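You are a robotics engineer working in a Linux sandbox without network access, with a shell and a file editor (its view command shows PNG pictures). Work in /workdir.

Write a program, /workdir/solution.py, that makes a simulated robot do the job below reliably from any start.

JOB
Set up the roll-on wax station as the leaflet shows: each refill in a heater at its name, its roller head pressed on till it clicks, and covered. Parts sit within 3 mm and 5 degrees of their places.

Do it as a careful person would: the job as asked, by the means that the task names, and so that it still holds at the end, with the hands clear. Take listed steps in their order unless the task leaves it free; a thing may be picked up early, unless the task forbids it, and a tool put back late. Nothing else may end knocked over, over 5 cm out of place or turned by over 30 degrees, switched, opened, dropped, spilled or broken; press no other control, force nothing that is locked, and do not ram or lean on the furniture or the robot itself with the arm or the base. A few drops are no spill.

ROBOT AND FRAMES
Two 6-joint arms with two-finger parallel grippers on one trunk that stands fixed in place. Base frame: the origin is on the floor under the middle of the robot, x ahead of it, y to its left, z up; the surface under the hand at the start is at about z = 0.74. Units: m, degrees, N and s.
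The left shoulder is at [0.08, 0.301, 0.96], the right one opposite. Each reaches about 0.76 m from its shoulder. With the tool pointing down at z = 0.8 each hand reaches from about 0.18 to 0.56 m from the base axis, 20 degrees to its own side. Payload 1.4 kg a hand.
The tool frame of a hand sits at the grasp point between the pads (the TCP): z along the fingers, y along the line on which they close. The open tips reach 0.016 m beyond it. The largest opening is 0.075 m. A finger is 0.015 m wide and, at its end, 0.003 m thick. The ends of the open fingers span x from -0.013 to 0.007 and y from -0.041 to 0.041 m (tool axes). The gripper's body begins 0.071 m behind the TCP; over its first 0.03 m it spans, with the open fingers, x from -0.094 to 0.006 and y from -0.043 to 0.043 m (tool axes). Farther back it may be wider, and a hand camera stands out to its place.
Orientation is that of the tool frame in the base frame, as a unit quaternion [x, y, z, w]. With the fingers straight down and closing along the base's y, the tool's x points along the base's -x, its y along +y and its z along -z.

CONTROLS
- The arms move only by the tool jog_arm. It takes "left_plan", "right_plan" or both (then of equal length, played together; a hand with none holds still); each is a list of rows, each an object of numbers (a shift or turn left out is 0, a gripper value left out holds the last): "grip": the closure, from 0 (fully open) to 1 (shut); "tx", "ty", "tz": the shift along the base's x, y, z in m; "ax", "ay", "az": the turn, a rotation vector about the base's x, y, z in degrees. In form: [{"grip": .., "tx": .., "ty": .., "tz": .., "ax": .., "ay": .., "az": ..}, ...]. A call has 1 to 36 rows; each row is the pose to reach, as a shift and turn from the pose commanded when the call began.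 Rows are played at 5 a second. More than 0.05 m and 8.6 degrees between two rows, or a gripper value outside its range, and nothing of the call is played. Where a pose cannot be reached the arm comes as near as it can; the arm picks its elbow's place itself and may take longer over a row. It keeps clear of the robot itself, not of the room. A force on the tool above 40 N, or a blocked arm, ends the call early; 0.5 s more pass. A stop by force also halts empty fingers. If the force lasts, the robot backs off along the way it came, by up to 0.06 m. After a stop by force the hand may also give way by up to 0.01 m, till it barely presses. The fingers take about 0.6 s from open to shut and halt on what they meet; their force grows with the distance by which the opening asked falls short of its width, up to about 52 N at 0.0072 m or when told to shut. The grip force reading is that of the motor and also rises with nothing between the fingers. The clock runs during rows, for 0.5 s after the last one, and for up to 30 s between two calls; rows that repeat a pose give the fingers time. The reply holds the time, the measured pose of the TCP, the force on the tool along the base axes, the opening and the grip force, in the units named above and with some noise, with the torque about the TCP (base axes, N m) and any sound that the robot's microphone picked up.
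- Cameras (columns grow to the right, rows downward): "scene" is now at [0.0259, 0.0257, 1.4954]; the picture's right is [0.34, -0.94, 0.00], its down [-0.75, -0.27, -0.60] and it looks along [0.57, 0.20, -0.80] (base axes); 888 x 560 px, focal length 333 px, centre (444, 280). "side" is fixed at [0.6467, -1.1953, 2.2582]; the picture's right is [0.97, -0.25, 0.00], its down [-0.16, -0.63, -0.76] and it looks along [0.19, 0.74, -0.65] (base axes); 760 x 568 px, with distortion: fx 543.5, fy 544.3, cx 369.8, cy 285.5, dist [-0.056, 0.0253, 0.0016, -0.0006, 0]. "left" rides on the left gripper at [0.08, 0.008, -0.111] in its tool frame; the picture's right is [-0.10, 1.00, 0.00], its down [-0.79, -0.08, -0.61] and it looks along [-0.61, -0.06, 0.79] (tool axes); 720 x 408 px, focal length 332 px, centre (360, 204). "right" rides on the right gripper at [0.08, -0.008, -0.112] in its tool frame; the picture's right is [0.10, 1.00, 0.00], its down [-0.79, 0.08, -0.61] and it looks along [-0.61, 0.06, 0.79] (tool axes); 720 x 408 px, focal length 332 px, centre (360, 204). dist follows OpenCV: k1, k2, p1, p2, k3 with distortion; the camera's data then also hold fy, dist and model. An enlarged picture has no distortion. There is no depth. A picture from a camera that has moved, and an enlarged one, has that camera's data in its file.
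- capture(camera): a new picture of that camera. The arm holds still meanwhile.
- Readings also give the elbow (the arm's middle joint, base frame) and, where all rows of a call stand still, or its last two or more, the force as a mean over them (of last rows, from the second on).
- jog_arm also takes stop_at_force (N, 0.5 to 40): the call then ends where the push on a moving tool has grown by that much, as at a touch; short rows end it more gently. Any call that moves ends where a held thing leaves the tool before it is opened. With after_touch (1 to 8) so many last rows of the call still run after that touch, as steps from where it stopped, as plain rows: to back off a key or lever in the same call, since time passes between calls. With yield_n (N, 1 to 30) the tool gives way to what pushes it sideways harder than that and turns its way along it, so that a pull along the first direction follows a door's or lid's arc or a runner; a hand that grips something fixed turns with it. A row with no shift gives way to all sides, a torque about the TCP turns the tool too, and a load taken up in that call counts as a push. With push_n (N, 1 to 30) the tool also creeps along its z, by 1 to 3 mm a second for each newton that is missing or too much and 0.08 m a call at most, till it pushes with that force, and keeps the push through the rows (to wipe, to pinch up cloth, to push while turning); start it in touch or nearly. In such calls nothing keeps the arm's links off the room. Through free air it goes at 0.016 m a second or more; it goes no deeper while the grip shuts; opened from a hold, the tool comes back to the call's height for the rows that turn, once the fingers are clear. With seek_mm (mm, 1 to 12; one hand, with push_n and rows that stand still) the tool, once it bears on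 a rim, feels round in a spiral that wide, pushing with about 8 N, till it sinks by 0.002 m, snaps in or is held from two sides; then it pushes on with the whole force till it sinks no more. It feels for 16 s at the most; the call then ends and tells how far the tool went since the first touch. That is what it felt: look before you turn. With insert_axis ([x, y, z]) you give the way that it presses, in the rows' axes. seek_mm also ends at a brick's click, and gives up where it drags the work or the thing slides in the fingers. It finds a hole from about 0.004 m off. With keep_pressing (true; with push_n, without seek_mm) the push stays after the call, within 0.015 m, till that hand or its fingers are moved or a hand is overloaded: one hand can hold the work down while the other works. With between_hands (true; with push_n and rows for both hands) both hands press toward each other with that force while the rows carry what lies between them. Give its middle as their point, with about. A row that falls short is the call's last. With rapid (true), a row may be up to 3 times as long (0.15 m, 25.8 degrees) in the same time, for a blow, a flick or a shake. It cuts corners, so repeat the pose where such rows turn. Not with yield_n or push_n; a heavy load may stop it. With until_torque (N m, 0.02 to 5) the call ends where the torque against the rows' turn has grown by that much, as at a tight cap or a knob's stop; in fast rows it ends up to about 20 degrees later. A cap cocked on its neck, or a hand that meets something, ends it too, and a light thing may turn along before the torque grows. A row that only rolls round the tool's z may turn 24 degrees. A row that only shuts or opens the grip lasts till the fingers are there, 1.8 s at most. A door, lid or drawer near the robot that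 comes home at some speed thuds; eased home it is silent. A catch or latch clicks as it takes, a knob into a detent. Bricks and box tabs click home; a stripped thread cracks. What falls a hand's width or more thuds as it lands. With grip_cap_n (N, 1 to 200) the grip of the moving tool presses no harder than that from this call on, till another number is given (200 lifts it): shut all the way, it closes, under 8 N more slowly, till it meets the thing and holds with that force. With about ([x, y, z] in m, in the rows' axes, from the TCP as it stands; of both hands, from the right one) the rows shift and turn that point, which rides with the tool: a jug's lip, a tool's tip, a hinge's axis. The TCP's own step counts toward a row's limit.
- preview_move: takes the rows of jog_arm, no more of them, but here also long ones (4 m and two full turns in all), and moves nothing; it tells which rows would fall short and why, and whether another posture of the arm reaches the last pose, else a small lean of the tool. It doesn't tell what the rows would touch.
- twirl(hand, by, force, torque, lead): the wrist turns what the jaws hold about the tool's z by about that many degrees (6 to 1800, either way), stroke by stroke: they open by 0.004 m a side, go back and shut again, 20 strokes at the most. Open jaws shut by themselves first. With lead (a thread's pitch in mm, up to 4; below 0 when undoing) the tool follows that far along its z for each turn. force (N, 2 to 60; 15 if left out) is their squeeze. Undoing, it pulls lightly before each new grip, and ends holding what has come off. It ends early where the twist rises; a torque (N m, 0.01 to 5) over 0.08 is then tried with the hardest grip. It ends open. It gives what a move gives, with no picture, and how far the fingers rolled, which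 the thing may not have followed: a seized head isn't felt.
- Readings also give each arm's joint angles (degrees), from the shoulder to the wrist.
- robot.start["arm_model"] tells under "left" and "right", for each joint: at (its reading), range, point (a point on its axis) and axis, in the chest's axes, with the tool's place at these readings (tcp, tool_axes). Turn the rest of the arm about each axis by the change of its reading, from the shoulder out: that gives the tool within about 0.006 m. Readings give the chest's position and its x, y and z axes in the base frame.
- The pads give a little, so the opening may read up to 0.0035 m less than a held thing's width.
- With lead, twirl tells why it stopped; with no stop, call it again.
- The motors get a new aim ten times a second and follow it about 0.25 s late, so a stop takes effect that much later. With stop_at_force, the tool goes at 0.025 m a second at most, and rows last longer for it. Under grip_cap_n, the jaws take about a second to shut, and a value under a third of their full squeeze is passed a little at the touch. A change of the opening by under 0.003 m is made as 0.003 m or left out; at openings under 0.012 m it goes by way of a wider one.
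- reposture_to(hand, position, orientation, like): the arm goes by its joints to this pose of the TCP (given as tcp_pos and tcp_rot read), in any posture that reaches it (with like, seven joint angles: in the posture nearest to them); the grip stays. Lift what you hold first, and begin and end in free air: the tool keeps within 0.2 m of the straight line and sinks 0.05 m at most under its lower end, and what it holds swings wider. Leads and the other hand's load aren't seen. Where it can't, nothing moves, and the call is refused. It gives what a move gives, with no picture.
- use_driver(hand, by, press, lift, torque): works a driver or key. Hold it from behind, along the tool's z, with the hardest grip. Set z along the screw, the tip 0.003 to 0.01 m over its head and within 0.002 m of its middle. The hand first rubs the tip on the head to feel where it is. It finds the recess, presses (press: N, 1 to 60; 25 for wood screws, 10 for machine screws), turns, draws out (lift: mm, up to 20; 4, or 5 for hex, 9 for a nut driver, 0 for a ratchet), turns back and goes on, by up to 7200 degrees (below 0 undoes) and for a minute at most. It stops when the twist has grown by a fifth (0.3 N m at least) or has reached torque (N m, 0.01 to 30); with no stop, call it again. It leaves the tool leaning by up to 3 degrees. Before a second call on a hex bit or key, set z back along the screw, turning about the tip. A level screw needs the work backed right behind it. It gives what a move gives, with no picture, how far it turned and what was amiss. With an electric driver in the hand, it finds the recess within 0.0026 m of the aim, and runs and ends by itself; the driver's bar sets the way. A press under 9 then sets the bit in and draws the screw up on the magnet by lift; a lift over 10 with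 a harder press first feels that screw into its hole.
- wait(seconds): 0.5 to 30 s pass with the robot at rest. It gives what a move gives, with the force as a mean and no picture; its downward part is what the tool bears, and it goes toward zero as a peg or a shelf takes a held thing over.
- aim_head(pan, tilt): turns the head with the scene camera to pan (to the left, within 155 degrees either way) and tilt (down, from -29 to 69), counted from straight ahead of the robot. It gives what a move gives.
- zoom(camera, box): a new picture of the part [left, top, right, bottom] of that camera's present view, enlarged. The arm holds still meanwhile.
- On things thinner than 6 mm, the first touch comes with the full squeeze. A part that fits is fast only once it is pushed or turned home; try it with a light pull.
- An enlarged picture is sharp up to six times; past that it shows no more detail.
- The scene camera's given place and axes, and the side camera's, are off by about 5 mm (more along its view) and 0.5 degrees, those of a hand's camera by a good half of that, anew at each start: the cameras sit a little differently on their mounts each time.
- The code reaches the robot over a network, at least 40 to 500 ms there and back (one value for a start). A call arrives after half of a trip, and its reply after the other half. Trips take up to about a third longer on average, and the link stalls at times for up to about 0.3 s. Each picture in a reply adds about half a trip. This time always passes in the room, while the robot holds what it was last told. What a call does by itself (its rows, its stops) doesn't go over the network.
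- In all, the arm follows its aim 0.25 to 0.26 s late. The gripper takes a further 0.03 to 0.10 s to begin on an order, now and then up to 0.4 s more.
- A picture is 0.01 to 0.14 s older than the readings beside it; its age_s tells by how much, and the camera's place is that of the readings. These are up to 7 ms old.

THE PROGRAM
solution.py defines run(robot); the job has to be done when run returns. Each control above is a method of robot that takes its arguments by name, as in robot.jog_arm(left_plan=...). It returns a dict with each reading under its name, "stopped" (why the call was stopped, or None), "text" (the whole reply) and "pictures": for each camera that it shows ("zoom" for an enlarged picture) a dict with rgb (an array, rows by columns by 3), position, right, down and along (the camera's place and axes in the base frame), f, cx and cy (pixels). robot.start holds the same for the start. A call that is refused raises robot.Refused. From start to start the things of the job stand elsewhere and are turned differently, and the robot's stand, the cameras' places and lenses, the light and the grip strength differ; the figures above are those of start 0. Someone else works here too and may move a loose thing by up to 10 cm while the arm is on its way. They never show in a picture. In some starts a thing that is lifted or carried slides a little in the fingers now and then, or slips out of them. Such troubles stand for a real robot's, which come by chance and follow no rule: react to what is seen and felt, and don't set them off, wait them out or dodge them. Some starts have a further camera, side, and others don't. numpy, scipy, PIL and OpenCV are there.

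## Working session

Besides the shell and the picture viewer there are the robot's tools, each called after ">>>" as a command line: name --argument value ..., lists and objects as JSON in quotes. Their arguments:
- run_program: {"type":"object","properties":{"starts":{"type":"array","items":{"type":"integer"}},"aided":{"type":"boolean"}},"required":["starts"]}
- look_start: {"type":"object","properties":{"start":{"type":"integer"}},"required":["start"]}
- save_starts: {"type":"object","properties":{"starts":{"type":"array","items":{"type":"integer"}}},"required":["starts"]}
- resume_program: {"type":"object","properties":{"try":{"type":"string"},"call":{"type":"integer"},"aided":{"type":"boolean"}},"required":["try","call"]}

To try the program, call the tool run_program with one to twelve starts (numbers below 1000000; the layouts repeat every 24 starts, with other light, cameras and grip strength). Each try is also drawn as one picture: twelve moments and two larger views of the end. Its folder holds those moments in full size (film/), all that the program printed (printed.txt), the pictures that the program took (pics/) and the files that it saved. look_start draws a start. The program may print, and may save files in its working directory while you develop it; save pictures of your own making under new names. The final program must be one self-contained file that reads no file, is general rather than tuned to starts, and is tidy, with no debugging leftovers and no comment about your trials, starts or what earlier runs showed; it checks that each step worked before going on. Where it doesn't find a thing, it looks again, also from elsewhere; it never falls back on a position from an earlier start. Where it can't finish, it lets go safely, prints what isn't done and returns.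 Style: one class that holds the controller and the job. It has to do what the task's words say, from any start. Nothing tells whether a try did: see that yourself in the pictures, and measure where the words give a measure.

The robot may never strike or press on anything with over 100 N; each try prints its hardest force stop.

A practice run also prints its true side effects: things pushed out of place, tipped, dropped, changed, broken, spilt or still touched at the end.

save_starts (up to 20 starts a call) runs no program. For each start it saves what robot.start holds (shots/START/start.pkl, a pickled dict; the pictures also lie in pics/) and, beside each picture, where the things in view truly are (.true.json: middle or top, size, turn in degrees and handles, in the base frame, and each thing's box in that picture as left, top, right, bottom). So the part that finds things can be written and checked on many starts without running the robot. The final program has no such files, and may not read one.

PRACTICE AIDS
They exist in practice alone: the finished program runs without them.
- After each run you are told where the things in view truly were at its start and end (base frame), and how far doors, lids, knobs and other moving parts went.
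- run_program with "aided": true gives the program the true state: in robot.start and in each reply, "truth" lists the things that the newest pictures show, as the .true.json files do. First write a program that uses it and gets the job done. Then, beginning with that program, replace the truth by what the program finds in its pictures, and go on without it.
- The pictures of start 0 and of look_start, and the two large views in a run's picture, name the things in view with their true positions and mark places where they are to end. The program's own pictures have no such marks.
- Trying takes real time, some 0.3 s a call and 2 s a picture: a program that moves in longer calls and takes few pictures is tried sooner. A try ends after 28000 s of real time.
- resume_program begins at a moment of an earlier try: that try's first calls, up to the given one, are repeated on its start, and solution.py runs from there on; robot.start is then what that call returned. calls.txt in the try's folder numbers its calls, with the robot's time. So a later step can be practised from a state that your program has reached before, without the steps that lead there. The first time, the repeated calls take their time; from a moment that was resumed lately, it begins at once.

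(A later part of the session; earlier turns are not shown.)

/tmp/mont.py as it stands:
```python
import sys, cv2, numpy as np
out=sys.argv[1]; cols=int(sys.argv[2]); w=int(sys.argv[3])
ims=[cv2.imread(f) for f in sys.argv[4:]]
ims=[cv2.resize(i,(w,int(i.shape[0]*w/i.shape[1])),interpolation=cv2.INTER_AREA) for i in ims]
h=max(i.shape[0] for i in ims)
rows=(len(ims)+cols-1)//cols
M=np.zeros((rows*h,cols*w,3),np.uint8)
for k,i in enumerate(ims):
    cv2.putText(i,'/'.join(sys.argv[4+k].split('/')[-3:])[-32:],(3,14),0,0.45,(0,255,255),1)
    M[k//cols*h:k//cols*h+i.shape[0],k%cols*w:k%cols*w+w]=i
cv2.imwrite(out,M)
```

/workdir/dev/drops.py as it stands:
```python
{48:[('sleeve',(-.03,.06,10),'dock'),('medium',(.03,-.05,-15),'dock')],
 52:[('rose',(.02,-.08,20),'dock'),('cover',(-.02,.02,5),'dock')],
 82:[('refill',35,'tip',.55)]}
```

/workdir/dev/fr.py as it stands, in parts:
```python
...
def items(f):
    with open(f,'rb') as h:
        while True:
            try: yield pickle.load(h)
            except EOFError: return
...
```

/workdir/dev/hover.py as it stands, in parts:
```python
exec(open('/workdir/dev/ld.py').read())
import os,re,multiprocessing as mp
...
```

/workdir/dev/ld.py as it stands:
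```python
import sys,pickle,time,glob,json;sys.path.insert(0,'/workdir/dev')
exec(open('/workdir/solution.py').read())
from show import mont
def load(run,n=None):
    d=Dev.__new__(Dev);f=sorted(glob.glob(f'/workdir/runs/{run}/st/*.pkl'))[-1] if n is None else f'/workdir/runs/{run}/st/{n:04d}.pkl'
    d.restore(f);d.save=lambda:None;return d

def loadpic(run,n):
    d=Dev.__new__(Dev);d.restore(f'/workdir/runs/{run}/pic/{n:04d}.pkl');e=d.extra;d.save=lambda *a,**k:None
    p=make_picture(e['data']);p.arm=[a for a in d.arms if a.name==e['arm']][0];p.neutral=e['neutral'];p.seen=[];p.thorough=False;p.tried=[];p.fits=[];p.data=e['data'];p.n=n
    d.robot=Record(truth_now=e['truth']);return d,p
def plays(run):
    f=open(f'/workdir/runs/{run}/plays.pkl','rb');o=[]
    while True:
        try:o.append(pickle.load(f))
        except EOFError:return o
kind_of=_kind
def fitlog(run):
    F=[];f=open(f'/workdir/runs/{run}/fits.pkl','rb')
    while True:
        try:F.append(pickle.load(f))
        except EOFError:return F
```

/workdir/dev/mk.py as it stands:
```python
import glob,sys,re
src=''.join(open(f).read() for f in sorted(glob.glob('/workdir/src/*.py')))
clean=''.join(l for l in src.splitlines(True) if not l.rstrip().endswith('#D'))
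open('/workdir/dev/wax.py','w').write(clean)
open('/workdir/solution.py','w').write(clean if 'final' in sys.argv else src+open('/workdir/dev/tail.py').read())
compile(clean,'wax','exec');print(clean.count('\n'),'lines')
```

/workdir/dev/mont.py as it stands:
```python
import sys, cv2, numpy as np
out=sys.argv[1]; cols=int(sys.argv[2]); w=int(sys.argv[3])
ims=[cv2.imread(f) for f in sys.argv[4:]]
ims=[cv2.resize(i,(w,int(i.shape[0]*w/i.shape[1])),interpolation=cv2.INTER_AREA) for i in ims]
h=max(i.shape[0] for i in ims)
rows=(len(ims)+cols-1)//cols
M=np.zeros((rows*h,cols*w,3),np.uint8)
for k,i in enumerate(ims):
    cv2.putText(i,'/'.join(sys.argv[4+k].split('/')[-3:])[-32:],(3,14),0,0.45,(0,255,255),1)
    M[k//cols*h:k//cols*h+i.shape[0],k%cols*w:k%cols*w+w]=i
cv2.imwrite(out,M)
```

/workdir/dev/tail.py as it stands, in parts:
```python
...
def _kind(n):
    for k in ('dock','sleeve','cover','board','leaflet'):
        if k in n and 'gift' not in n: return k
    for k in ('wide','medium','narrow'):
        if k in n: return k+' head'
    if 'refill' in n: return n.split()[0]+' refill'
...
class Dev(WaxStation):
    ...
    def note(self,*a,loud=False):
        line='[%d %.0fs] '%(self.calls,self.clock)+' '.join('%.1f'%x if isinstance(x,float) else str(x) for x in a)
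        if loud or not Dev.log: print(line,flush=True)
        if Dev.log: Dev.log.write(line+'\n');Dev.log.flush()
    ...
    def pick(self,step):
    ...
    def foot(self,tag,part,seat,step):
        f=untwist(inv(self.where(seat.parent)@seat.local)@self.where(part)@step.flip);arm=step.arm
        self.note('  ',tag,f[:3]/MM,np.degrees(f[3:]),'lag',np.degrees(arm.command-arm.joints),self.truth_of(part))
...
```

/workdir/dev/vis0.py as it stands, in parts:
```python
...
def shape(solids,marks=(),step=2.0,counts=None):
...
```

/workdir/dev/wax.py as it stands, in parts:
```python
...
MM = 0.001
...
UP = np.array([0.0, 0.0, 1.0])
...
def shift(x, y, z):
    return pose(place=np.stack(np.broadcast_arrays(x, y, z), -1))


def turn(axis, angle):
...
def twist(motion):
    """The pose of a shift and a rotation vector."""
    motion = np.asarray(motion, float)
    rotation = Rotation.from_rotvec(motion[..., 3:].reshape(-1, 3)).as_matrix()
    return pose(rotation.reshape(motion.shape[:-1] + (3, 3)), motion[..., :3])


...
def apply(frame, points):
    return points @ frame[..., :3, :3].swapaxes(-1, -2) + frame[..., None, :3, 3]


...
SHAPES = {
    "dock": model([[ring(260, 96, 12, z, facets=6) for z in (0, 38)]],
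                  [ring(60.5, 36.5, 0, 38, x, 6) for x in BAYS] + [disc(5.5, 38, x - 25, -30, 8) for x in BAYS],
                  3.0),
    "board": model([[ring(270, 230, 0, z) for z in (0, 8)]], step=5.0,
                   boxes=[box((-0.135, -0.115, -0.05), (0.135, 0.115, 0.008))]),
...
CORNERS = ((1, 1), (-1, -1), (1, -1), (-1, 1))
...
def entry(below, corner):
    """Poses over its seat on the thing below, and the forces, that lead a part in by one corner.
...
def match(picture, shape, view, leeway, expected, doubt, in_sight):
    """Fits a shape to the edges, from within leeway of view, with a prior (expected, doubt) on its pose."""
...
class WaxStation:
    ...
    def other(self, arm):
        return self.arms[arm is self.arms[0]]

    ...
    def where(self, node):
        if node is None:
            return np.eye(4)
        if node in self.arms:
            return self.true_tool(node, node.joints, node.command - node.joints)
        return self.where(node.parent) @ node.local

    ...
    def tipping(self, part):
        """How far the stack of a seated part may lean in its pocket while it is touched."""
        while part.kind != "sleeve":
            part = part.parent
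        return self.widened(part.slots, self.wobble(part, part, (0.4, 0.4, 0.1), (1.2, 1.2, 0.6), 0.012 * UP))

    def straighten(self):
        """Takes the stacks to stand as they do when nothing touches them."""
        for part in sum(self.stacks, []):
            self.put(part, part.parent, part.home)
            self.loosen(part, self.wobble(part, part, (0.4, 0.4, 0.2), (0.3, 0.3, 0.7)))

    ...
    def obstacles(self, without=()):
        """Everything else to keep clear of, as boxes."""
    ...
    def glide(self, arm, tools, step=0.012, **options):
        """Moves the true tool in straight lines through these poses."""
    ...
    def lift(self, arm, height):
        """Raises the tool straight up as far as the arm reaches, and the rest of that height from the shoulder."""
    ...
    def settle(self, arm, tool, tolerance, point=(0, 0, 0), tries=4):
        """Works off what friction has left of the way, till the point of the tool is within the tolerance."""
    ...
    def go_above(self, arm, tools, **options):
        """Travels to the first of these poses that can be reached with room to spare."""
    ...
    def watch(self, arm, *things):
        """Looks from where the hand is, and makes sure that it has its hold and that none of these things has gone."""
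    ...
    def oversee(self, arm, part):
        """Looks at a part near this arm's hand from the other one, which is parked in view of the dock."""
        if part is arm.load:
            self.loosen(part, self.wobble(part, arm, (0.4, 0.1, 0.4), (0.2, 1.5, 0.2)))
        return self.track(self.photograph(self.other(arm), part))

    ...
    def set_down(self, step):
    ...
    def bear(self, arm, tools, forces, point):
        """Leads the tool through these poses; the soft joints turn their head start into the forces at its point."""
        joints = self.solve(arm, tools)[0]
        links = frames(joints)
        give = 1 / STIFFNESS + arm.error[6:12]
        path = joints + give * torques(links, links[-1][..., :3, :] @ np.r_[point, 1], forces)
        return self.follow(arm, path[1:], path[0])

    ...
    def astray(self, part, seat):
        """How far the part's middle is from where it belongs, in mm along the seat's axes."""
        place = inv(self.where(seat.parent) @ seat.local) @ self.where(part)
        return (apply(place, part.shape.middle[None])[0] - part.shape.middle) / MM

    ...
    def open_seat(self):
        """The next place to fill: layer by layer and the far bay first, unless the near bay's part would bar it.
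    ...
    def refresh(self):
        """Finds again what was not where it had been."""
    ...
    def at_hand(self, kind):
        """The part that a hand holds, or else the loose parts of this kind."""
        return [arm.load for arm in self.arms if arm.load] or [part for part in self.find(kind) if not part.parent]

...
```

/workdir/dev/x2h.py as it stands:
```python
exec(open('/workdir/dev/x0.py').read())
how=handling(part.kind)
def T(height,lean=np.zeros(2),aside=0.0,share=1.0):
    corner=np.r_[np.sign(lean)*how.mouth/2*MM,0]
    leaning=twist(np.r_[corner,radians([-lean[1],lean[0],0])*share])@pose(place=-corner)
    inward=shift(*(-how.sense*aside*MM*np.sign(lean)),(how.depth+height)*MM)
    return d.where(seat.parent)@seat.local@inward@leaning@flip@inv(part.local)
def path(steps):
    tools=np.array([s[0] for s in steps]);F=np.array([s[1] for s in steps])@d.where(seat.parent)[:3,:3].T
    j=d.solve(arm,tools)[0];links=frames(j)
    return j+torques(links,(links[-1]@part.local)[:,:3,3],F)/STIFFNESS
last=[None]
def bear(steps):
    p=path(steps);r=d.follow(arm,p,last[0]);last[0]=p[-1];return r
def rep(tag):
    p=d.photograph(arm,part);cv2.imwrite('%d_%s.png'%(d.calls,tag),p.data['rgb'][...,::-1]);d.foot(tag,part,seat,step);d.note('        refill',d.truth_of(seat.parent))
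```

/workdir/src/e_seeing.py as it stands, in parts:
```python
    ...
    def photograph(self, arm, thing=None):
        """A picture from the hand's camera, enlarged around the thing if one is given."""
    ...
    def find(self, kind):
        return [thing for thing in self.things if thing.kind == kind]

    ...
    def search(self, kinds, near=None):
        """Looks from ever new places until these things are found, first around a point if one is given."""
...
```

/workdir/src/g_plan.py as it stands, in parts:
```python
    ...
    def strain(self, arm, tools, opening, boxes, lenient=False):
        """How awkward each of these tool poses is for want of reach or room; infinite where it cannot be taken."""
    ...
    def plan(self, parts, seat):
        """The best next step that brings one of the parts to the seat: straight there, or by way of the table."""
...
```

```bash
cd /workdir; v(){ grep -v "adopt?\|      pic" runs/$1/log.txt | awk -F'[][ ]' '/^\[/{n=$2} n>='$2' && n<='$3 | sed 's/lag \[[^]]*\]//; s/ready \[[^]]*\]/ready/' | cut -c1-150; echo; }; v 034_start48 585 622;  v 034_start82 580 618; v 034_start81 160 191; v 034_start49 585 700
```

```text
[586 1471s] grasp [-2.2 -0.2  1.1] [ 0.  -0.3  0.2] 24.6
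[591 1478s]    hover [ 3.6  3.5 42.6] [-1.  -2.2 -1. ]  T[0.4, 0.058, 0.945] y172 t3
[594 1482s]    ready [6.  9.8] [ 2.5  3.4 27.2] [-10.2   5.4  -1. ]  T[0.399, 0.056, 0.93] y172 t10
[596 1494s]    blind [ 2.3  5.5 11.9] [ 1.1  0.5 -0.2]  T[0.401, 0.057, 0.915] y173 t3
[598 1494s]    straight [ 2.3  2.8 12.6] [ 1.7  0.1 -0.2]  T[0.401, 0.057, 0.915] y173 t3
[606 1505s]    ready [-6.  -9.8] [-2.4 -3.3 25.4] [10.1 -5.9 -0.6]  T[0.408, 0.064, 0.926] y172 t13
[608 1515s]    blind [-1.2  0.4 12.3] [ 0.1  0.9 -0.4]  T[0.405, 0.06, 0.914] y173 t2
[610 1515s]    straight [-1.6 -1.9 12.4] [ 1.3 -0.   0.1]  T[0.405, 0.06, 0.914] y173 t2
[615 1521s]    ready [ 6.  -9.8] [ 2.8 -3.8 27.1] [9.9 5.6 0.3]  T[0.4, 0.066, 0.928] y174 t12
[617 1533s]    blind [ 1.1 -1.3 12.6] [-0.1  0.7  0.1]  T[0.402, 0.061, 0.914] y173 t1
[619 1533s]    straight [ 1.7 -2.1 12.7] [0.2 1.4 0.5]  T[0.402, 0.061, 0.914] y173 t1
[621 1536s] TROUBLE the cover does not go in
[621 1536s] SETBACK the cover does not go in
[622 1539s] plan cover [41.  6. 96.] up 1.0 left stage [39. 21. 75.] cost 2.0 w25 tilt pick 15 put 1

[581 1142s]    hover [ 1.8  2.1 37.8] [ 0.  -1.7 -0.7]  T[0.565, -0.108, 0.939] y16 t2
[585 1147s]    ready [5.  9.9] [ 3.6  4.  23.8] [-10.    4.6  -0.5]  T[0.563, -0.114, 0.925] y16 t11
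[588 1161s]    blind [ 1.8  2.  13. ] [-0.   0.5 -0.2]  T[0.564, -0.108, 0.915] y17 t1
[590 1161s]    straight [ 4.9  2.6 13. ] [-0.6  1.5 -0.3]  T[0.564, -0.108, 0.915] y17 t1
[596 1168s]    ready [ 5.  -9.9] [ 4.  -4.2 25.6] [10.1  4.7  0.6]  T[0.559, -0.101, 0.927] y17 t11
[599 1182s]    blind [ 3.  -0.1 12.9] [-0.1  0.5  0. ]  T[0.563, -0.107, 0.914] y16 t0
[601 1182s]    straight [ 4.  -1.2 13. ] [ 0.4  0.2 -0.6]  T[0.563, -0.107, 0.914] y16 t0
[610 1191s]    ready [-5.   9.9] [-2.7  3.4 12.1] [-10.1  -5.9   0.3]  T[0.571, -0.11, 0.913] y18 t12
[613 1205s]    blind [-0.1  0.4  4.6] [ 0.3 -0.   0.1]  T[0.565, -0.106, 0.906] y18 t0
[615 1205s]    straight [-0.7 -0.2  5.1] [ 0.6 -0.1  0.5]  T[0.565, -0.106, 0.906] y18 t0
[617 1207s] TROUBLE the cover does not go in
[617 1207s] SETBACK the cover does not go in
[618 1210s] plan cover [ 57. -10.  96.] up 1.0 right stage [ 47. -31.  76.] cost 3.4 w25 tilt pick 28 put 2

[161 354s]    ready [ 5.  -7.9] [-2.2 -1.7 33.9] [7.1 4.8 0.4]  T[0.451, -0.034, 0.837] y-170 t8
[162 360s]    blind [ 1.2 -4.  23.9] [-0.4 -0.   0.1]  T[0.451, -0.037, 0.828] y-171 t1
[164 360s]    straight [ 1.7 -6.2 24.6] [-0.5 -0.2  0.3]  T[0.451, -0.037, 0.828] y-171 t1
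[173 371s]    ready [-5.  -7.9] [ 2.8  0.  36.9] [ 7.5 -5.1 -0.2]  T[0.453, -0.036, 0.84] y-172 t9
[174 377s]    blind [ 2.4  0.4 24.2] [ 0.8 -0.6  0.3]  T[0.45, -0.041, 0.828] y-171 t1
[176 377s]    straight [ 3.  -0.8 24.3] [ 0.7 -0.9  0.3]  T[0.45, -0.041, 0.828] y-171 t1
[185 390s]    ready [5.  7.9] [ 4.7 -9.3 28. ] [-9.5  3.7 -0.7]  T[0.444, -0.043, 0.832] y-172 t10
[186 396s]    blind [ 9.1  6.3 24.6] [ 1.1 -0.7 -0.7]  T[0.446, -0.048, 0.828] y-172 t1
[188 396s]    straight [ 8.8  6.  24.7] [ 1.3 -1.  -0.7]  T[0.446, -0.048, 0.828] y-172 t1
[190 399s] TROUBLE the sleeve does not go in
[190 399s] SETBACK the sleeve does not go in
[191 402s] plan sleeve [43. -4. 83.] up 1.0 left stage [41.  7. 74.] cost 1.8 w59 tilt pick 19 put 20

[586 1516s]    hover [ 1.8  0.2 44.5] [-0.6 -0.7 -0.5]  T[0.542, -0.06, 0.946] y-1 t0
[589 1520s]    ready [5.  9.9] [ 3.8  3.2 24.8] [-9.9  5.  -0.5]  T[0.538, -0.065, 0.926] y-1 t11
[592 1536s]    blind [-5.6 -5.1 13.4] [-1.3  2.  -0.2]  T[0.548, -0.055, 0.915] y0 t3
[594 1536s]    straight [ 2.8  2.1 12. ] [-4.4 -0.   0.1]  T[0.548, -0.055, 0.915] y0 t3
[601 1545s]    ready [ 5.  -9.9] [ 3.  -3.2 24.3] [10.1  4.8  0.6]  T[0.538, -0.054, 0.926] y1 t11
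[604 1559s]    blind [-6.1 -4.1 13.5] [-1.   2.3 -0.1]  T[0.547, -0.057, 0.915] y-1 t3
[606 1559s]    straight [ 4.2 -4.9 13. ] [ 0.8  0.8 -1. ]  T[0.547, -0.057, 0.915] y-1 t3
[615 1569s]    ready [-5.  -9.9] [-2.4 -4.3 26. ] [10.1 -5.2 -0.3]  T[0.546, -0.053, 0.928] y0 t11
[618 1584s]    blind [-6.7 -3.7 12.8] [-1.1  2.4 -0.1]  T[0.547, -0.057, 0.914] y0 t1
[620 1584s]    straight [-4.7 -3.7 12.8] [-0.8  0.9 -0.2]  T[0.548, -0.057, 0.914] y0 t1
[622 1586s] TROUBLE the cover does not go in
[622 1586s] SETBACK the cover does not go in
[623 1589s] plan cover [55. -6. 96.] up 1.0 right stage [ 42. -22.  75.] cost 2.8 w25 tilt pick 59 put 32
[632 1614s] plan cover [ 42. -22.  74.] up 1.0 right FINAL cost 1.2 w49 tilt pick -23 put -25
[634 1622s] reconsider cover 0.96/1.00 m35 > 0.96/1.00 m35 c0.75 dz1.00
[640 1631s] grasp [ 0.2 -0.7  0.1] [ 0.2 -0.1  0.3] 49.0
[641 1633s] STOP stopped in row 5 (right hand): the held thing left the tool; the commanded pose is now the measured one
[641 1633s] SETBACK the cover has slipped from the fingers
[646 1643s] plan cover [ 43. -24.  74.] up 1.0 right FINAL cost 1.2 w49 tilt pick -25 put -25
[649 1651s] anchored [ 0.1  0.   0.  -0.  -0.   0.1] clock: 1651.3
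left_tcp_pos: [0.2959, 0.4365, 1.0404]
left_tc
[651 1657s] reconsider cover 0.93/1.00 m32 > 0.93/1.00 m32 c0.57 dz1.00
[657 1666s] grasp [ 1.6  1.5 -3.4] [ 0.6 -0.3  0.1] 48.7
[662 1672s]    hover [ 1.   1.6 37.8] [-0.3 -0.2 -0.3]  T[0.542, -0.061, 0.939] y0 t180
[665 1675s]    ready [5.  9.9] [ 3.5  2.8 25.5] [-9.5  4.6 -0.2]  T[0.539, -0.064, 0.926] y-1 t170
[668 1691s]    blind [ 1.4 -5.6 19.6] [-3.2  0.2  0. ]  T[0.54, -0.053, 0.921] y0 t177
[670 1691s]    straight [ 5.1  0.3 19.5] [-7.7  0.7  0.8]  T[0.54, -0.053, 0.921] y0 t177
[678 1701s]    ready [ 5.  -9.9] [ 3.7 -2.4 24.1] [10.1  4.6  0.3]  T[0.539, -0.055, 0.925] y-1 t169
[681 1715s]    blind [ 0.3 -5.  19.1] [-2.6  0.4 -0.2]  T[0.543, -0.055, 0.92] y-1 t178
[683 1715s]    straight [ 0.7 -3.5 19. ] [-3.8  0.1 -0. ]  T[0.543, -0.055, 0.92] y-1 t178
[688 1720s]    ready [5.  9.9] [ 2.2  3.  24.8] [-9.7  4.9 -0.3]  T[0.54, -0.064, 0.926] y-2 t169
[691 1735s]    blind [ 3.3 -8.  19.2] [-2.9  0.1  0.5]  T[0.541, -0.052, 0.921] y-1 t177
[693 1735s]    straight [ 4.4  0.6 19.6] [-7.2  0.5  0.2]  T[0.541, -0.052, 0.921] y-1 t177
[695 1738s] TROUBLE the cover does not go in
[695 1738s] SETBACK the cover does not go in
[697 1741s] plan cover [54. -5. 96.] up 1.0 right stage [ 47. -29.  75.] cost 3.4 w49 tilt pick -28 put 3
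```

```bash
cd /workdir; cat > dev/rate.py <<'E'
import sys,re,glob,collections
for g in sys.argv[1:]:
  S=collections.defaultdict(list)
  for f in sorted(glob.glob(f'/workdir/runs/{g}/log.txt')):
    k=None
    for l in open(f):
        m=re.match(r'\[(\d+) \d+s\] plan (.*?) \[.*(left|right) (FINAL|stage).*w(\d+) tilt pick (\S+) put (\S+)',l)
        if m and m[4]=='FINAL': k=m[2].split()[-1];S[k].append('')
        m=re.search(r'straight \[(.*?)\](.*)',l)
        if m and k and not re.search(r't1\d\d',m[2]): S[k][-1]+='+' if float(m[1].split()[2])<dict(sleeve=20.5,refill=84.5,head=5.5,cover=2.5)[k] else '-'
  print(g,{k:dict(collections.Counter(v)) for k,v in S.items()})
E
python3 dev/rate.py '028*' '029*' '030*' '032*' '033*' '034*'
```

```text
028* {'sleeve': {'+': 17, '': 2, '-+': 1}, 'refill': {'+': 18}, 'head': {'+': 18, '': 2}, 'cover': {'': 6, '-': 2, '--+': 1, '+': 12, '-+': 2}}
029* {'sleeve': {'+': 18, '': 1}, 'refill': {'+': 16, '-+': 2}, 'head': {'+': 18, '': 1}, 'cover': {'': 1, '+': 16, '-+': 2, '---': 1}}
030* {'sleeve': {'+': 17, '---': 1, '': 1, '--+': 1}, 'refill': {'': 3, '+': 15}, 'head': {'': 4, '+': 12}, 'cover': {'': 11, '+': 10, '-+': 1, '-': 1}}
032* {'sleeve': {'': 4, '+': 15}, 'refill': {'+': 13, '': 4}, 'head': {'+': 12, '': 2}, 'cover': {'': 1, '-+': 3, '+': 9}}
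033* {'sleeve': {'+': 11, '': 4, '-+': 1}, 'refill': {'+': 12, '': 1}, 'head': {'+': 11, '-+': 1, '': 1}, 'cover': {'+': 7, '--+': 2, '-+': 3}}
034* {'sleeve': {'+': 13, '': 2, '-+': 3, '---': 1}, 'refill': {'+': 15, '': 1}, 'head': {'+': 15, '': 2}, 'cover': {'-+': 3, '+': 10, '---': 4, '': 8}}
```

```bash
cd /workdir; cat > dev/cov.py <<'E'
exec(open('/workdir/dev/ld.py').read())
import re
rows=[]
for g in sys.argv[1:]:
  for f in sorted(glob.glob(f'/workdir/runs/{g}/log.txt')):
    run=f.split('/')[3];k=None;F={e['n']:e for e in fitlog(run)}
    for l in open(f):
        m=re.match(r'\[(\d+) \d+s\] plan (.*?) \[.*(left|right) (FINAL|stage).*w(\d+) tilt pick (\S+) put (\S+)',l)
        if m: k=m if m[2]=='cover' else None
        if not k: continue
        m=re.match(r'\[(\d+).*ready \[.*?\] \[(.*?)\] \[(.*?)\] \[(.*?)\] lag \[(.*?)\] T\[(.*?)\] y(\S+) t(\S+)',l)
        if m: r=m
        m=re.match(r'\[(\d+).*blind \[(.*?)\] \[(.*?)\] lag \[(.*?)\] T\[(.*?)\] y(\S+) t(\S+)',l)
        if m and float(m[7])<90:
            A=lambda s:np.array(s.replace(',',' ').split(),float)
            try: d,p=loadpic(run,max(n for n in F if n<=int(r[1])))
            except Exception: continue
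            H=[t for n in F if abs(n-int(m[1]))<6 for t in F[n]['truth'] if 'head' in t['name']]
            if not H: continue
            h=min(H,key=lambda t:norm(A(m[5])-t['centre']));name=h['name'].split()[0];lean=A(r[2]);corner=tuple(np.sign(lean).astype(int).tolist())
            W=entry(name+' head',corner).poses[0];head=d.find(name+' head')[0];R=d.where(head)[:3,:3]
            est=twist(np.r_[A(r[3])*MM,radians(A(r[4]))]);mid=SHAPES['cover'].middle
            true=(A(r[6])-h['centre']-[0,0,.0085])@R*1000;e=(apply(est,mid[None])[0]-mid)*1000;w=(apply(W,mid[None])[0]-mid)*1000
            end=(A(m[5])-h['centre']-[0,0,.0085])@R*1000;c=np.r_[corner,1]
            yaw=(float(r[7])-h['yaw']+90)%180-90
            rows.append((end[2]<2.5,name,run[1:].replace('_start',':'),int(m[1]),k[3][0],k[5],k[7],np.round(h['centre'][0]*100),(true-w)*c,(true-e)*c,end*c,yaw))
rows.sort(key=lambda r:(r[1],r[0]))
for r in rows: print('+' if r[0] else '-',r[1][0],'%6s'%r[2],r[3],r[4],r[5],'%3s'%r[6],'x%d'%r[7],'off %3d%3d%4d'%tuple(r[8].round()),' err%3d%3d%3d'%tuple(r[9].round()),'' if r[0] else ' end%3d%3d%3d'%tuple(r[10].round()),'y%d'%r[11])
E
OMP_NUM_THREADS=1 python3 dev/cov.py '029*' '030*' '032*' '033*' '034*'
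```

```text
- m  33:25 509 l 25  45 x54 off   1 -1   0  err  2 -1  0  end  4 -1  8 y-1
- m  33:25 521 l 25  45 x54 off   0 -1  -2  err  0  0 -1  end  2  2 13 y-3
- m  34:49 592 r 25  45 x55 off   7  6  -3  err  6  6 -2  end  1  1 11 y0
- m  34:49 604 r 25  45 x55 off   7  0  -2  err  7  0 -1  end  2  3 13 y1
- m  34:49 618 r 25  45 x54 off  -1  2   1  err -1  1  1  end  4  3 12 y0
+ m  30:50 655 l 49  15 x45 off   1  1  -1  err  2  1  1  y1
+ m  30:51 524 l 49  35 x54 off   2  1   3  err  1  1 -1  y1
+ m  30:53 593 l 49  45 x55 off   1  0  -4  err  0 -1 -1  y1
+ m  30:57 563 l 25  40 x54 off  -1 -4   4  err  0 -3  1  y-1
+ m  32:33 562 l 25  40 x54 off   0 -1  -1  err  0 -2  0  y1
+ m  32:50 543 l 25 -15 x45 off  -2  0  -4  err -3  0 -1  y1
+ m  32:53 496 l 49  45 x56 off   0  1   0  err -1  0  0  y1
+ m  32:56 486 l 49  25 x50 off   1  1  -6  err -1  0  0  y-1
+ m  33:25 533 l 25  45 x54 off   1 -1  -2  err  1 -2 -1  y-2
+ m  33:34 689 l 49  45 x48 off   3 -2  -1  err  3 -2 -1  y-1
+ m  33:55 607 l 25  40 x54 off   0  0  -1  err  0 -1  0  y0
+ m  33:57 630 l 25  40 x54 off  -3 -2  -1  err -2 -2  0  y0
+ m  34:48 572 l 49 -20 x49 off   1  0  -1  err  1  0  0  y0
+ m  34:52 841 r 25  10 x50 off   2  0  -1  err  1 -1  0  y0
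+ m  34:81 597 l 25  40 x54 off  -1  4  -4  err -2  4 -2  y0
+ m  34:82 758 l 49  45 x48 off   0  0  -2  err  1 -1  0  y0
- n  32:53 531 r 49  35 x48 off   2  1  -1  err  1 -1  0  end  0  4 12 y-1
- n  33:34 652 r 25  30 x57 off   1  0  -1  err  1  0 -1  end  1  0 12 y-1
- n  33:55 559 l 49  65 x62 off   0 -2   0  err  0  0  0  end  0  0  3 y2
- n  33:55 569 l 49  65 x62 off   0 -2  -2  err  0 -1  0  end -4 -4 13 y1
- n  34:48 535 l 25  40 x58 off   7  1  -4  err  8  0 -2  end  5  4 14 y-2
- n  34:49 559 r 25  45 x63 off   0  0  -2  err  1 -1  0  end -5 -2 12 y-1
- n  34:82 588 r 25  30 x57 off   4  3  -3  err  3  2 -1  end  5  3 12 y-1
- n  34:82 599 r 25  30 x56 off   0  2   0  err -1  1  0  end  2  1 12 y0
- n  34:82 613 r 25  30 x56 off   2 -1 -14  err  2 -1  0  end  1 -1  5 y0
- n  34:82 649 r 25  30 x56 off   0  1  -1  err -1  0 -1  end  0  0 12 y-1
- n  34:82 661 r 25  30 x57 off   0 -1   0  err  0 -1 -1  end  1  0 13 y1
- n  34:82 675 r 25  30 x56 off   1 -1  -2  err -2 -1  0  end -6  1 13 y1
- n  34:82 716 r 25  45 x56 off  -1  2  -5  err -1  1 -2  end -4  1 13 y-2
+ n  30:50 629 l 25 -20 x52 off   3 -2   1  err  2 -1  1  y0
+ n  30:51 549 l 49  25 x46 off   2  0   0  err  2 -1  0  y0
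+ n  30:53 621 r 49  30 x48 off   1 -2  -1  err  1 -1  0  y0
+ n  30:57 590 l 25  25 x45 off  -3 -6   4  err -2 -5  0  y0
+ n  32:33 589 l 49  25 x45 off  -3 -2  -2  err -2 -2  0  y0
+ n  32:50 513 l 49  20 x52 off   2 -3   6  err  2 -1  0  y0
+ n  32:53 544 r 49  35 x48 off   2 -1  -3  err  1  0  0  y2
+ n  32:56 510 l 25  15 x49 off   1  1  -2  err  1  1 -1  y-1
+ n  33:25 482 r 25  45 x63 off   0 -1  -3  err  1 -1  0  y-1
+ n  33:34 664 r 25  30 x57 off  -1 -1  -2  err  0  0  0  y0
+ n  33:55 579 l 49  65 x62 off   1  0  -4  err  1  0  0  y0
+ n  33:57 658 l 49  25 x45 off  -3 -1   0  err -1 -2 -1  y0
+ n  34:48 545 l 25  40 x57 off   0 -1  -2  err  0 -1 -1  y-1
+ n  34:49 569 r 25  45 x63 off  -1  0  -3  err  0 -1  0  y1
+ n  34:52 868 l 49  35 x42 off   1 -2   1  err  1 -3  0  y1
+ n  34:81 622 l 25  25 x45 off  -1  0  -5  err  0 -1  0  y0
+ n  34:82 730 r 25  45 x56 off  -1 -1  -3  err  1 -1 -1  y-1
- w  30:51 486 l 49  50 x61 off   2  0  -3  err  3  1  0  end  0 -1  9 y-1
- w  30:57 502 r 25  50 x62 off   1 -1   2  err  0 -1  0  end  6  2 14 y2
- w  32:33 521 r 25  50 x62 off   1  1   0  err  0  0  4  end -1  0 10 y0
- w  32:50 567 l 49  10 x39 off   1 -2   1  err  0 -2  0  end  1  0 12 y-1
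- w  33:25 561 l 25  30 x46 off  -3 -1  -2  err -2  0 -2  end -2  0 12 y-1
- w  33:34 714 l 49  35 x40 off   0 -1  -1  err  1 -1  0  end  0  0  3 y-1
- w  34:48 596 l 25  10 x40 off   1 -1   2  err  0 -1  0  end  2  2 12 y-1
- w  34:48 608 l 25  10 x40 off   1  0  -2  err  0  0 -2  end  2  1 12 y-1
- w  34:48 617 l 25  10 x40 off   1  1   1  err  0  0  0  end  1  2 13 y1
+ w  30:51 495 l 49  50 x61 off   1  2  -5  err  1  1 -1  y-1
+ w  30:53 568 l 49  55 x62 off   1  1  -1  err  1  0  0  y-1
+ w  30:57 535 r 25  50 x62 off   1  1  -1  err  1  0  0  y0
+ w  32:33 530 r 25  50 x62 off   1 -1  -2  err  2  0 -1  y0
+ w  32:50 577 l 49  10 x39 off   0  0   0  err  1  0  0  y1
+ w  32:53 468 l 49  55 x63 off   0  0  -4  err  1  0  0  y-2
+ w  32:56 456 r 49  35 x50 off   1  0  -1  err  1  1  0  y1
+ w  33:25 570 l 25  30 x46 off   0  1   0  err  0  1  0  y2
+ w  33:34 727 l 49  35 x40 off   2  0  -1  err  2 -1  0  y1
+ w  33:55 631 l 49  25 x45 off   1  2   1  err  0  1  0  y1
+ w  33:57 602 r 25  50 x62 off   0 -1  -2  err  1 -1 -2  y1
+ w  34:48 652 l 49   5 x40 off   1 -1   1  err  0  0  0  y0
+ w  34:52 818 r 25  45 x58 off   1 -1   1  err  2 -1 -1  y0
+ w  34:81 568 r 25  45 x62 off   0  1  -5  err -1  0  0  y2
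+ w  34:82 781 l 49  35 x40 off   2  1  -2  err  2  1 -1  y-1
```

```bash
cd /workdir; ls -lt dev/x*.py dev/variants.py dev/xl.sh | awk '{print $5,$6,$7,$8,$9}'; cat dev/variants.py; cat dev/x4.py; cat dev/xl.sh
```

```text
55 Jan 3 02:45 dev/variants.py
1806 Jan 3 01:52 dev/x6.py
387 Jan 3 01:16 dev/x5.py
1046 Jan 2 21:47 dev/x4.py
170 Jan 2 21:28 dev/xl.sh
1090 Jan 2 21:28 dev/x3.py
926 Jan 2 21:28 dev/x2h.py
1629 Jan 2 21:25 dev/x2.py
381 Jan 2 21:02 dev/x1.py
474 Jan 2 21:02 dev/x0.py
REPEAT=5
VARIANTS=[{},dict(lean=(9,10),aside=(2,2.5))]
exec(open('/workdir/dev/x2h.py').read())
def Rx(a,h=-5): return d.where(seat.parent)@seat.local@shift(0,0,(7+h)*MM)@turn(0,radians(a))@flip@inv(part.local)
lean,far,side=np.array((-5,11)),10,1.5;s=-how.sense*np.sign(lean)
d.glide(arm,[T(20)]);d.watch(arm);d.glide(arm,[T(12,lean,3)]);d.watch(arm);d.settle(arm,T(10,lean,3),(1.2,1.2,5),part.local[:3,3]);last[0]=None
bear([(T(h,lean,3),(0,0,-f)) for h,f in((6,0),(2,0),(-1,0),(-2.5,.7),(-3,1.5))]
 +[(T(-4,lean,3-(3+far)*u),(*(-s*side*u),-1.5)) for u in np.linspace(0,1,9)[1:]]
 +[(T(-7+3*u,lean,-far,u),(*(-s*side),-1.5)) for u in np.linspace(1,0,7)[1:]]
 +[(T(-7,lean,-far*u,0),(*(-s*side*u),-2.5)) for u in np.linspace(1,0,7)[1:]]);rep('centre')
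for a,F in ((0,8),(6,8),(-6,8),(-6,12),(-6,14),(-6,16),(-6,18),(-6,22),(-3,22),(0,22),(3,22)):
    r=bear([(Rx(a),(0,0,-F))]*3);rep('a%d_%d'%(a,F))
bear([(T(-7),(0,0,-F*u)) for u in (.6,.3,.1,0,0)]);rep('eased')
d.let_go(arm);d.put(part,seat.parent,seat.local@flip);d.loosen(part,d.wobble(part,part,(.7,.7,.4),.5));d.inspect(part,arm);rep('after')
#!/bin/bash
grep -v "      pic" /workdir/runs/$1/log.txt | cut -c1-220 | awk '/  refill T/{printf " R %s\n",$0; next}{printf "%s",$0}' | sed 's/\[[0-9]* [0-9]*s\] */ /g'
```

```bash
cd /workdir; cat dev/x6.py; ls runs | awk -F_ '{print $1}' | uniq -c | tail -12 | tr '\n' ' '; for r in 034_start82 034_start48 034_start49; do grep "plan cover" runs/$r/log.txt | head -4; done; python3 dev/mont.py /tmp/m.png 3 560 runs/034_start82/ov/0{584,590,601}.jpg runs/034_start48/ov/0{594,597,598}.jpg
```

```text
# repeated entries of the next part; VARIANTS from dev/variants.py
exec(open('/workdir/dev/variants.py').read())
d.refresh();seat=d.open_seat();how=seat.how;base=dict(vars(how))
for _ in range(3):
    step=d.plan(d.at_hand(seat.kind),seat);d.pick(step)
    if step.final: break
    d.set_down(step)
arm,part=step.arm,step.part
tools=lambda poses:d.where(seat.parent)@seat.local@poses@step.flip@inv(part.local)
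upright=lambda h:tools(shift(0,0,np.array(h)*MM))
d.go_above(arm,upright(how.depth+np.array([35,25,18])));d.watch(arm);d.oversee(arm,part)
for v in VARIANTS:
    vars(how).update(base);vars(how).update(v);entry.cache_clear();res=[];tried=np.zeros(4)
    for k in range(REPEAT):
        ways=[entry(seat.parent.kind,c) for c in CORNERS];boxes=d.obstacles([seat.parent])
        costs=np.array([d.strain(arm,tools(w.poses),arm.opening,boxes).max() for w in ways])+tried
        if np.isinf(costs.min()): res.append('noroom');break
        i=costs.argmin();way=ways[i];tried[i]+=5
        d.glide(arm,[tools(shift(0,0,2*MM)@way.poses[0])]);d.watch(arm);d.oversee(arm,part)
        d.settle(arm,tools(way.poses[0]),(1.2,1.2,5),part.local[:3,3]);d.foot(f"ready {costs} {way.poses[0][:2, 2] * 57}",part,seat,step)
        d.bear(arm,tools(way.poses),way.forces@d.where(seat.parent)[:3,:3].T,part.local[:3,3])
        f=np.interp(np.arange(12),[0,5,8,11],[2,how.push,how.push,2]);d.bear(arm,upright([0]*12),np.outer(-f,UP),part.local[:3,3])
        d.foot('blind',part,seat,step);d.covariance+=d.tipping(seat.parent);d.watch(arm);d.oversee(arm,part);d.foot('straight',part,seat,step)
        z=d.astray(part,seat)[2];res.append('c%d %.0f/%s'%(i,z,d.truth_of(part).split(']')[0].split(', ')[-1][2:]))
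        d.lift(arm,(how.depth+16-z)*MM);d.straighten();d.oversee(arm,part)
    d.note(v,res,loud=True)
      5 023       6 024       1 025       1 026       1 027       6 028       6 029       6 030       4 031       5 032       4 033       5 034 [565 1123s] plan cover [41. 11. 75.] up 1.0 right FINAL cost 1.2 w25 tilt pick 40 put 30
[618 1210s] plan cover [ 57. -10.  96.] up 1.0 right stage [ 47. -31.  76.] cost 3.4 w25 tilt pick 28 put 2
[627 1233s] plan cover [ 48. -31.  75.] up 1.0 right FINAL cost 1.9 w25 tilt pick 32 put 30
[680 1321s] plan cover [57. -9. 96.] up 1.0 right stage [ 47. -31.  76.] cost 4.4 w25 tilt pick 35 put 7
[511 1320s] plan cover [43. 35. 75.] up 1.0 left FINAL cost 1.4 w25 tilt pick 41 put 40
[550 1397s] plan cover [37. 44. 75.] up 1.0 left FINAL cost 0.9 w49 tilt pick -20 put -20
[577 1453s] plan cover [38. 50. 74.] up 1.0 left FINAL cost 0.4 w25 tilt pick 12 put 10
[622 1539s] plan cover [41.  6. 96.] up 1.0 left stage [39. 21. 75.] cost 2.0 w25 tilt pick 15 put 1
[536 1428s] plan cover [42. 12. 75.] up 1.0 right FINAL cost 2.0 w25 tilt pick 43 put 45
[574 1495s] plan cover [42. 24. 75.] up 1.0 right FINAL cost 1.7 w25 tilt pick 45 put 45
[623 1589s] plan cover [55. -6. 96.] up 1.0 right stage [ 42. -22.  75.] cost 2.8 w25 tilt pick 59 put 32
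[632 1614s] plan cover [ 42. -22.  74.] up 1.0 right FINAL cost 1.2 w49 tilt pick -23 put -25
```

View /tmp/m.png

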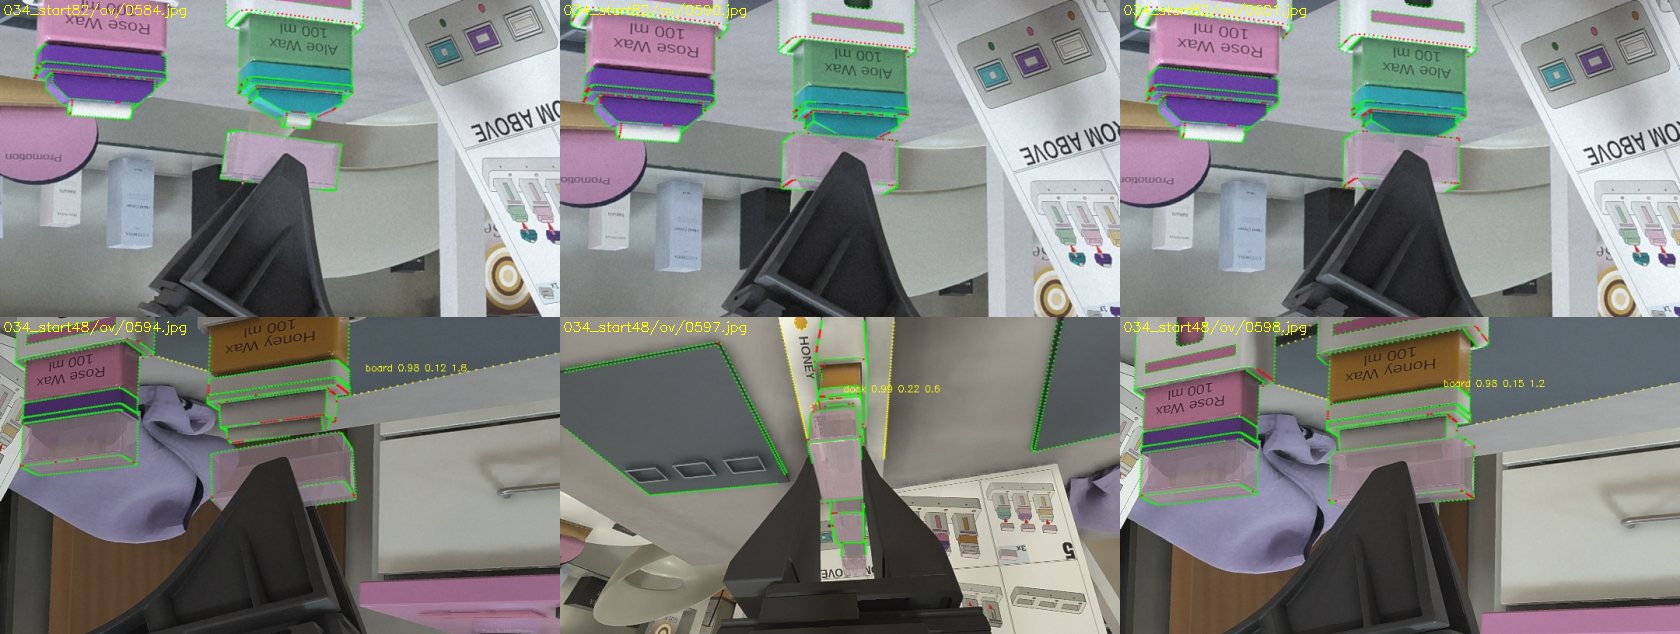

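```bash
cd /workdir; cat > dev/x7.py <<'E'
# repeated entries of the next part with custom ramps; VARIANTS from dev/variants.py
exec(open('/workdir/dev/variants.py').read())
def custom(ramps,corner,how):
    corner=np.array(corner);rows=[dict(depth=-10,side=np.zeros(2),down=0,yaw=0)];rows[0].update({k:np.array(v,float) for k,v in ramps[0].items()});cuts=[0]
    for count,goal in ramps[1:]:
        last=rows[-1];rows.extend({k:v+(np.array(goal.get(k,v))-v)*s for k,v in last.items()} for s in np.arange(1,count+1)/count);cuts.append(len(rows)-1)
    A={k:np.array([r[k] for r in rows]) for k in rows[0]};pivot,lean=shift(*(corner*how.mouth/2*MM),0),radians(A['lean']*corner)
    places=shift(*(-how.sense*A['aside']*corner*MM).T,(how.depth-A['depth'])*MM)@turn(2,radians(A['yaw']))
    return Record(poses=places@pivot@turn(0,-lean[:,1])@turn(1,lean[:,0])@inv(pivot),forces=np.c_[how.sense*A['side']*corner,-A['down']],cuts=cuts)
d.refresh();seat=d.open_seat();how=seat.how
for _ in range(3):
    step=d.plan(d.at_hand(seat.kind),seat);d.pick(step)
    if step.final: break
    d.set_down(step)
arm,part=step.arm,step.part
tools=lambda poses:d.where(seat.parent)@seat.local@poses@step.flip@inv(part.local)
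upright=lambda h:tools(shift(0,0,np.array(h)*MM))
def true(t):
    c=apply(d.where(t),t.shape.middle[None])[0];T=[x for x in d.robot.truth_now if _kind(x['name'])==t.kind]
    return min(T,key=lambda x:norm(c-x['centre'])) if T else dict(centre=[0,0,0],yaw=0,tilt=0)
d.go_above(arm,upright(how.depth+np.array([35,25,18])));d.watch(arm);d.oversee(arm,part)
for name,ramps,repeat,split in VARIANTS:
    res=[];tried=np.zeros(4)
    for k in range(repeat):
        ways=[custom(ramps,c,how) for c in CORNERS];boxes=d.obstacles([seat.parent])
        costs=np.array([d.strain(arm,tools(w.poses),arm.opening,boxes,True).max() for w in ways])+tried
        if np.isinf(costs.min()): res.append('noroom');break
        i=costs.argmin();way=ways[i];tried[i]+=2.5;c=np.r_[CORNERS[i],1]
        d.glide(arm,[tools(shift(0,0,2*MM)@way.poses[0])]);d.watch(arm);d.oversee(arm,part)
        d.settle(arm,tools(way.poses[0]),(1.2,1.2,5),part.local[:3,3]);H=np.array(true(seat.parent)['centre']);R=d.where(seat.parent)[:3,:3];T=tools(way.poses);mid=part.shape.middle
        cuts=way.cuts if split else [0,way.cuts[-1]]
        for a,b in zip(cuts,cuts[1:]):
            d.bear(arm,T[a:b+1],way.forces[a:b+1]@R.T,part.local[:3,3])
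            if split:
                d.photograph(d.other(arm));h,p=true(seat.parent),true(part)
                d.note('   row',b,'cmd',((apply(way.poses[b],mid[None])[0]-mid)*1000*c).round(),'head',((h['centre']-H)@R*1000*c).round(),'rel',((np.subtract(p['centre'],h['centre'])-[0,0,.009])@R*1000*c).round(),'t%.0f/%.0f y%.0f'%(p['tilt'],h['tilt'],(p['yaw']-h['yaw']+90)%180-90),loud=True)
        f=np.interp(np.arange(12),[0,5,8,11],[2,how.push,how.push,2]);d.bear(arm,upright([0]*12),np.outer(-f,UP),part.local[:3,3])
        d.covariance+=d.tipping(seat.parent);d.watch(arm);d.oversee(arm,part);d.foot('straight',part,seat,step)
        z=d.astray(part,seat)[2];e=(np.subtract(true(part)['centre'],true(seat.parent)['centre'])-[0,0,.009])@R*1000*c
        res.append('c%d'%i+('+' if e[2]<2.5 else ' %d,%d,%d'%tuple(e.round())))
        d.lift(arm,(how.depth+16-z)*MM);d.straighten();d.oversee(arm,part)
    d.note(name,res,'dock',true(d.find('dock')[0])['centre'],loud=True)
E
cat > dev/variants.py <<'E'
base=[dict(aside=(3,3),lean=(5,10)),(3,dict(depth=1)),(2,dict(depth=3,down=1.5)),(8,dict(depth=4,aside=(3,-8),side=(0,1))),(7,dict(depth=7,lean=(5,0))),(7,dict(aside=(3,0),side=0,down=2.2)),
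      (8,dict(depth=9,aside=(-8,0),side=(1,0))),(7,dict(depth=12,lean=0)),(7,dict(aside=0,side=0))]
VARIANTS=[('base',base,3,True),('base',base,4,False)]
E
sed -i 's/^        if not hasattr(s,.pressed.): s.pressed=0/&/' dev/patch_old.py; echo "/workdir/runs/034_start82/st/0565.pkl /workdir/dev/x7.py" > dev/resume.txt; echo '{}' > dev/drops.py; python3 dev/mk.py; sed -n '563,567p' runs/034_start82/calls.txt | cut -c1-100
```

```text
1965 lines
563 1119.7 s jog_arm
564 1121.2 s jog_arm
565 1122.7 s jog_arm
566 1127.1 s jog_arm
567 1127.2 s capture
```

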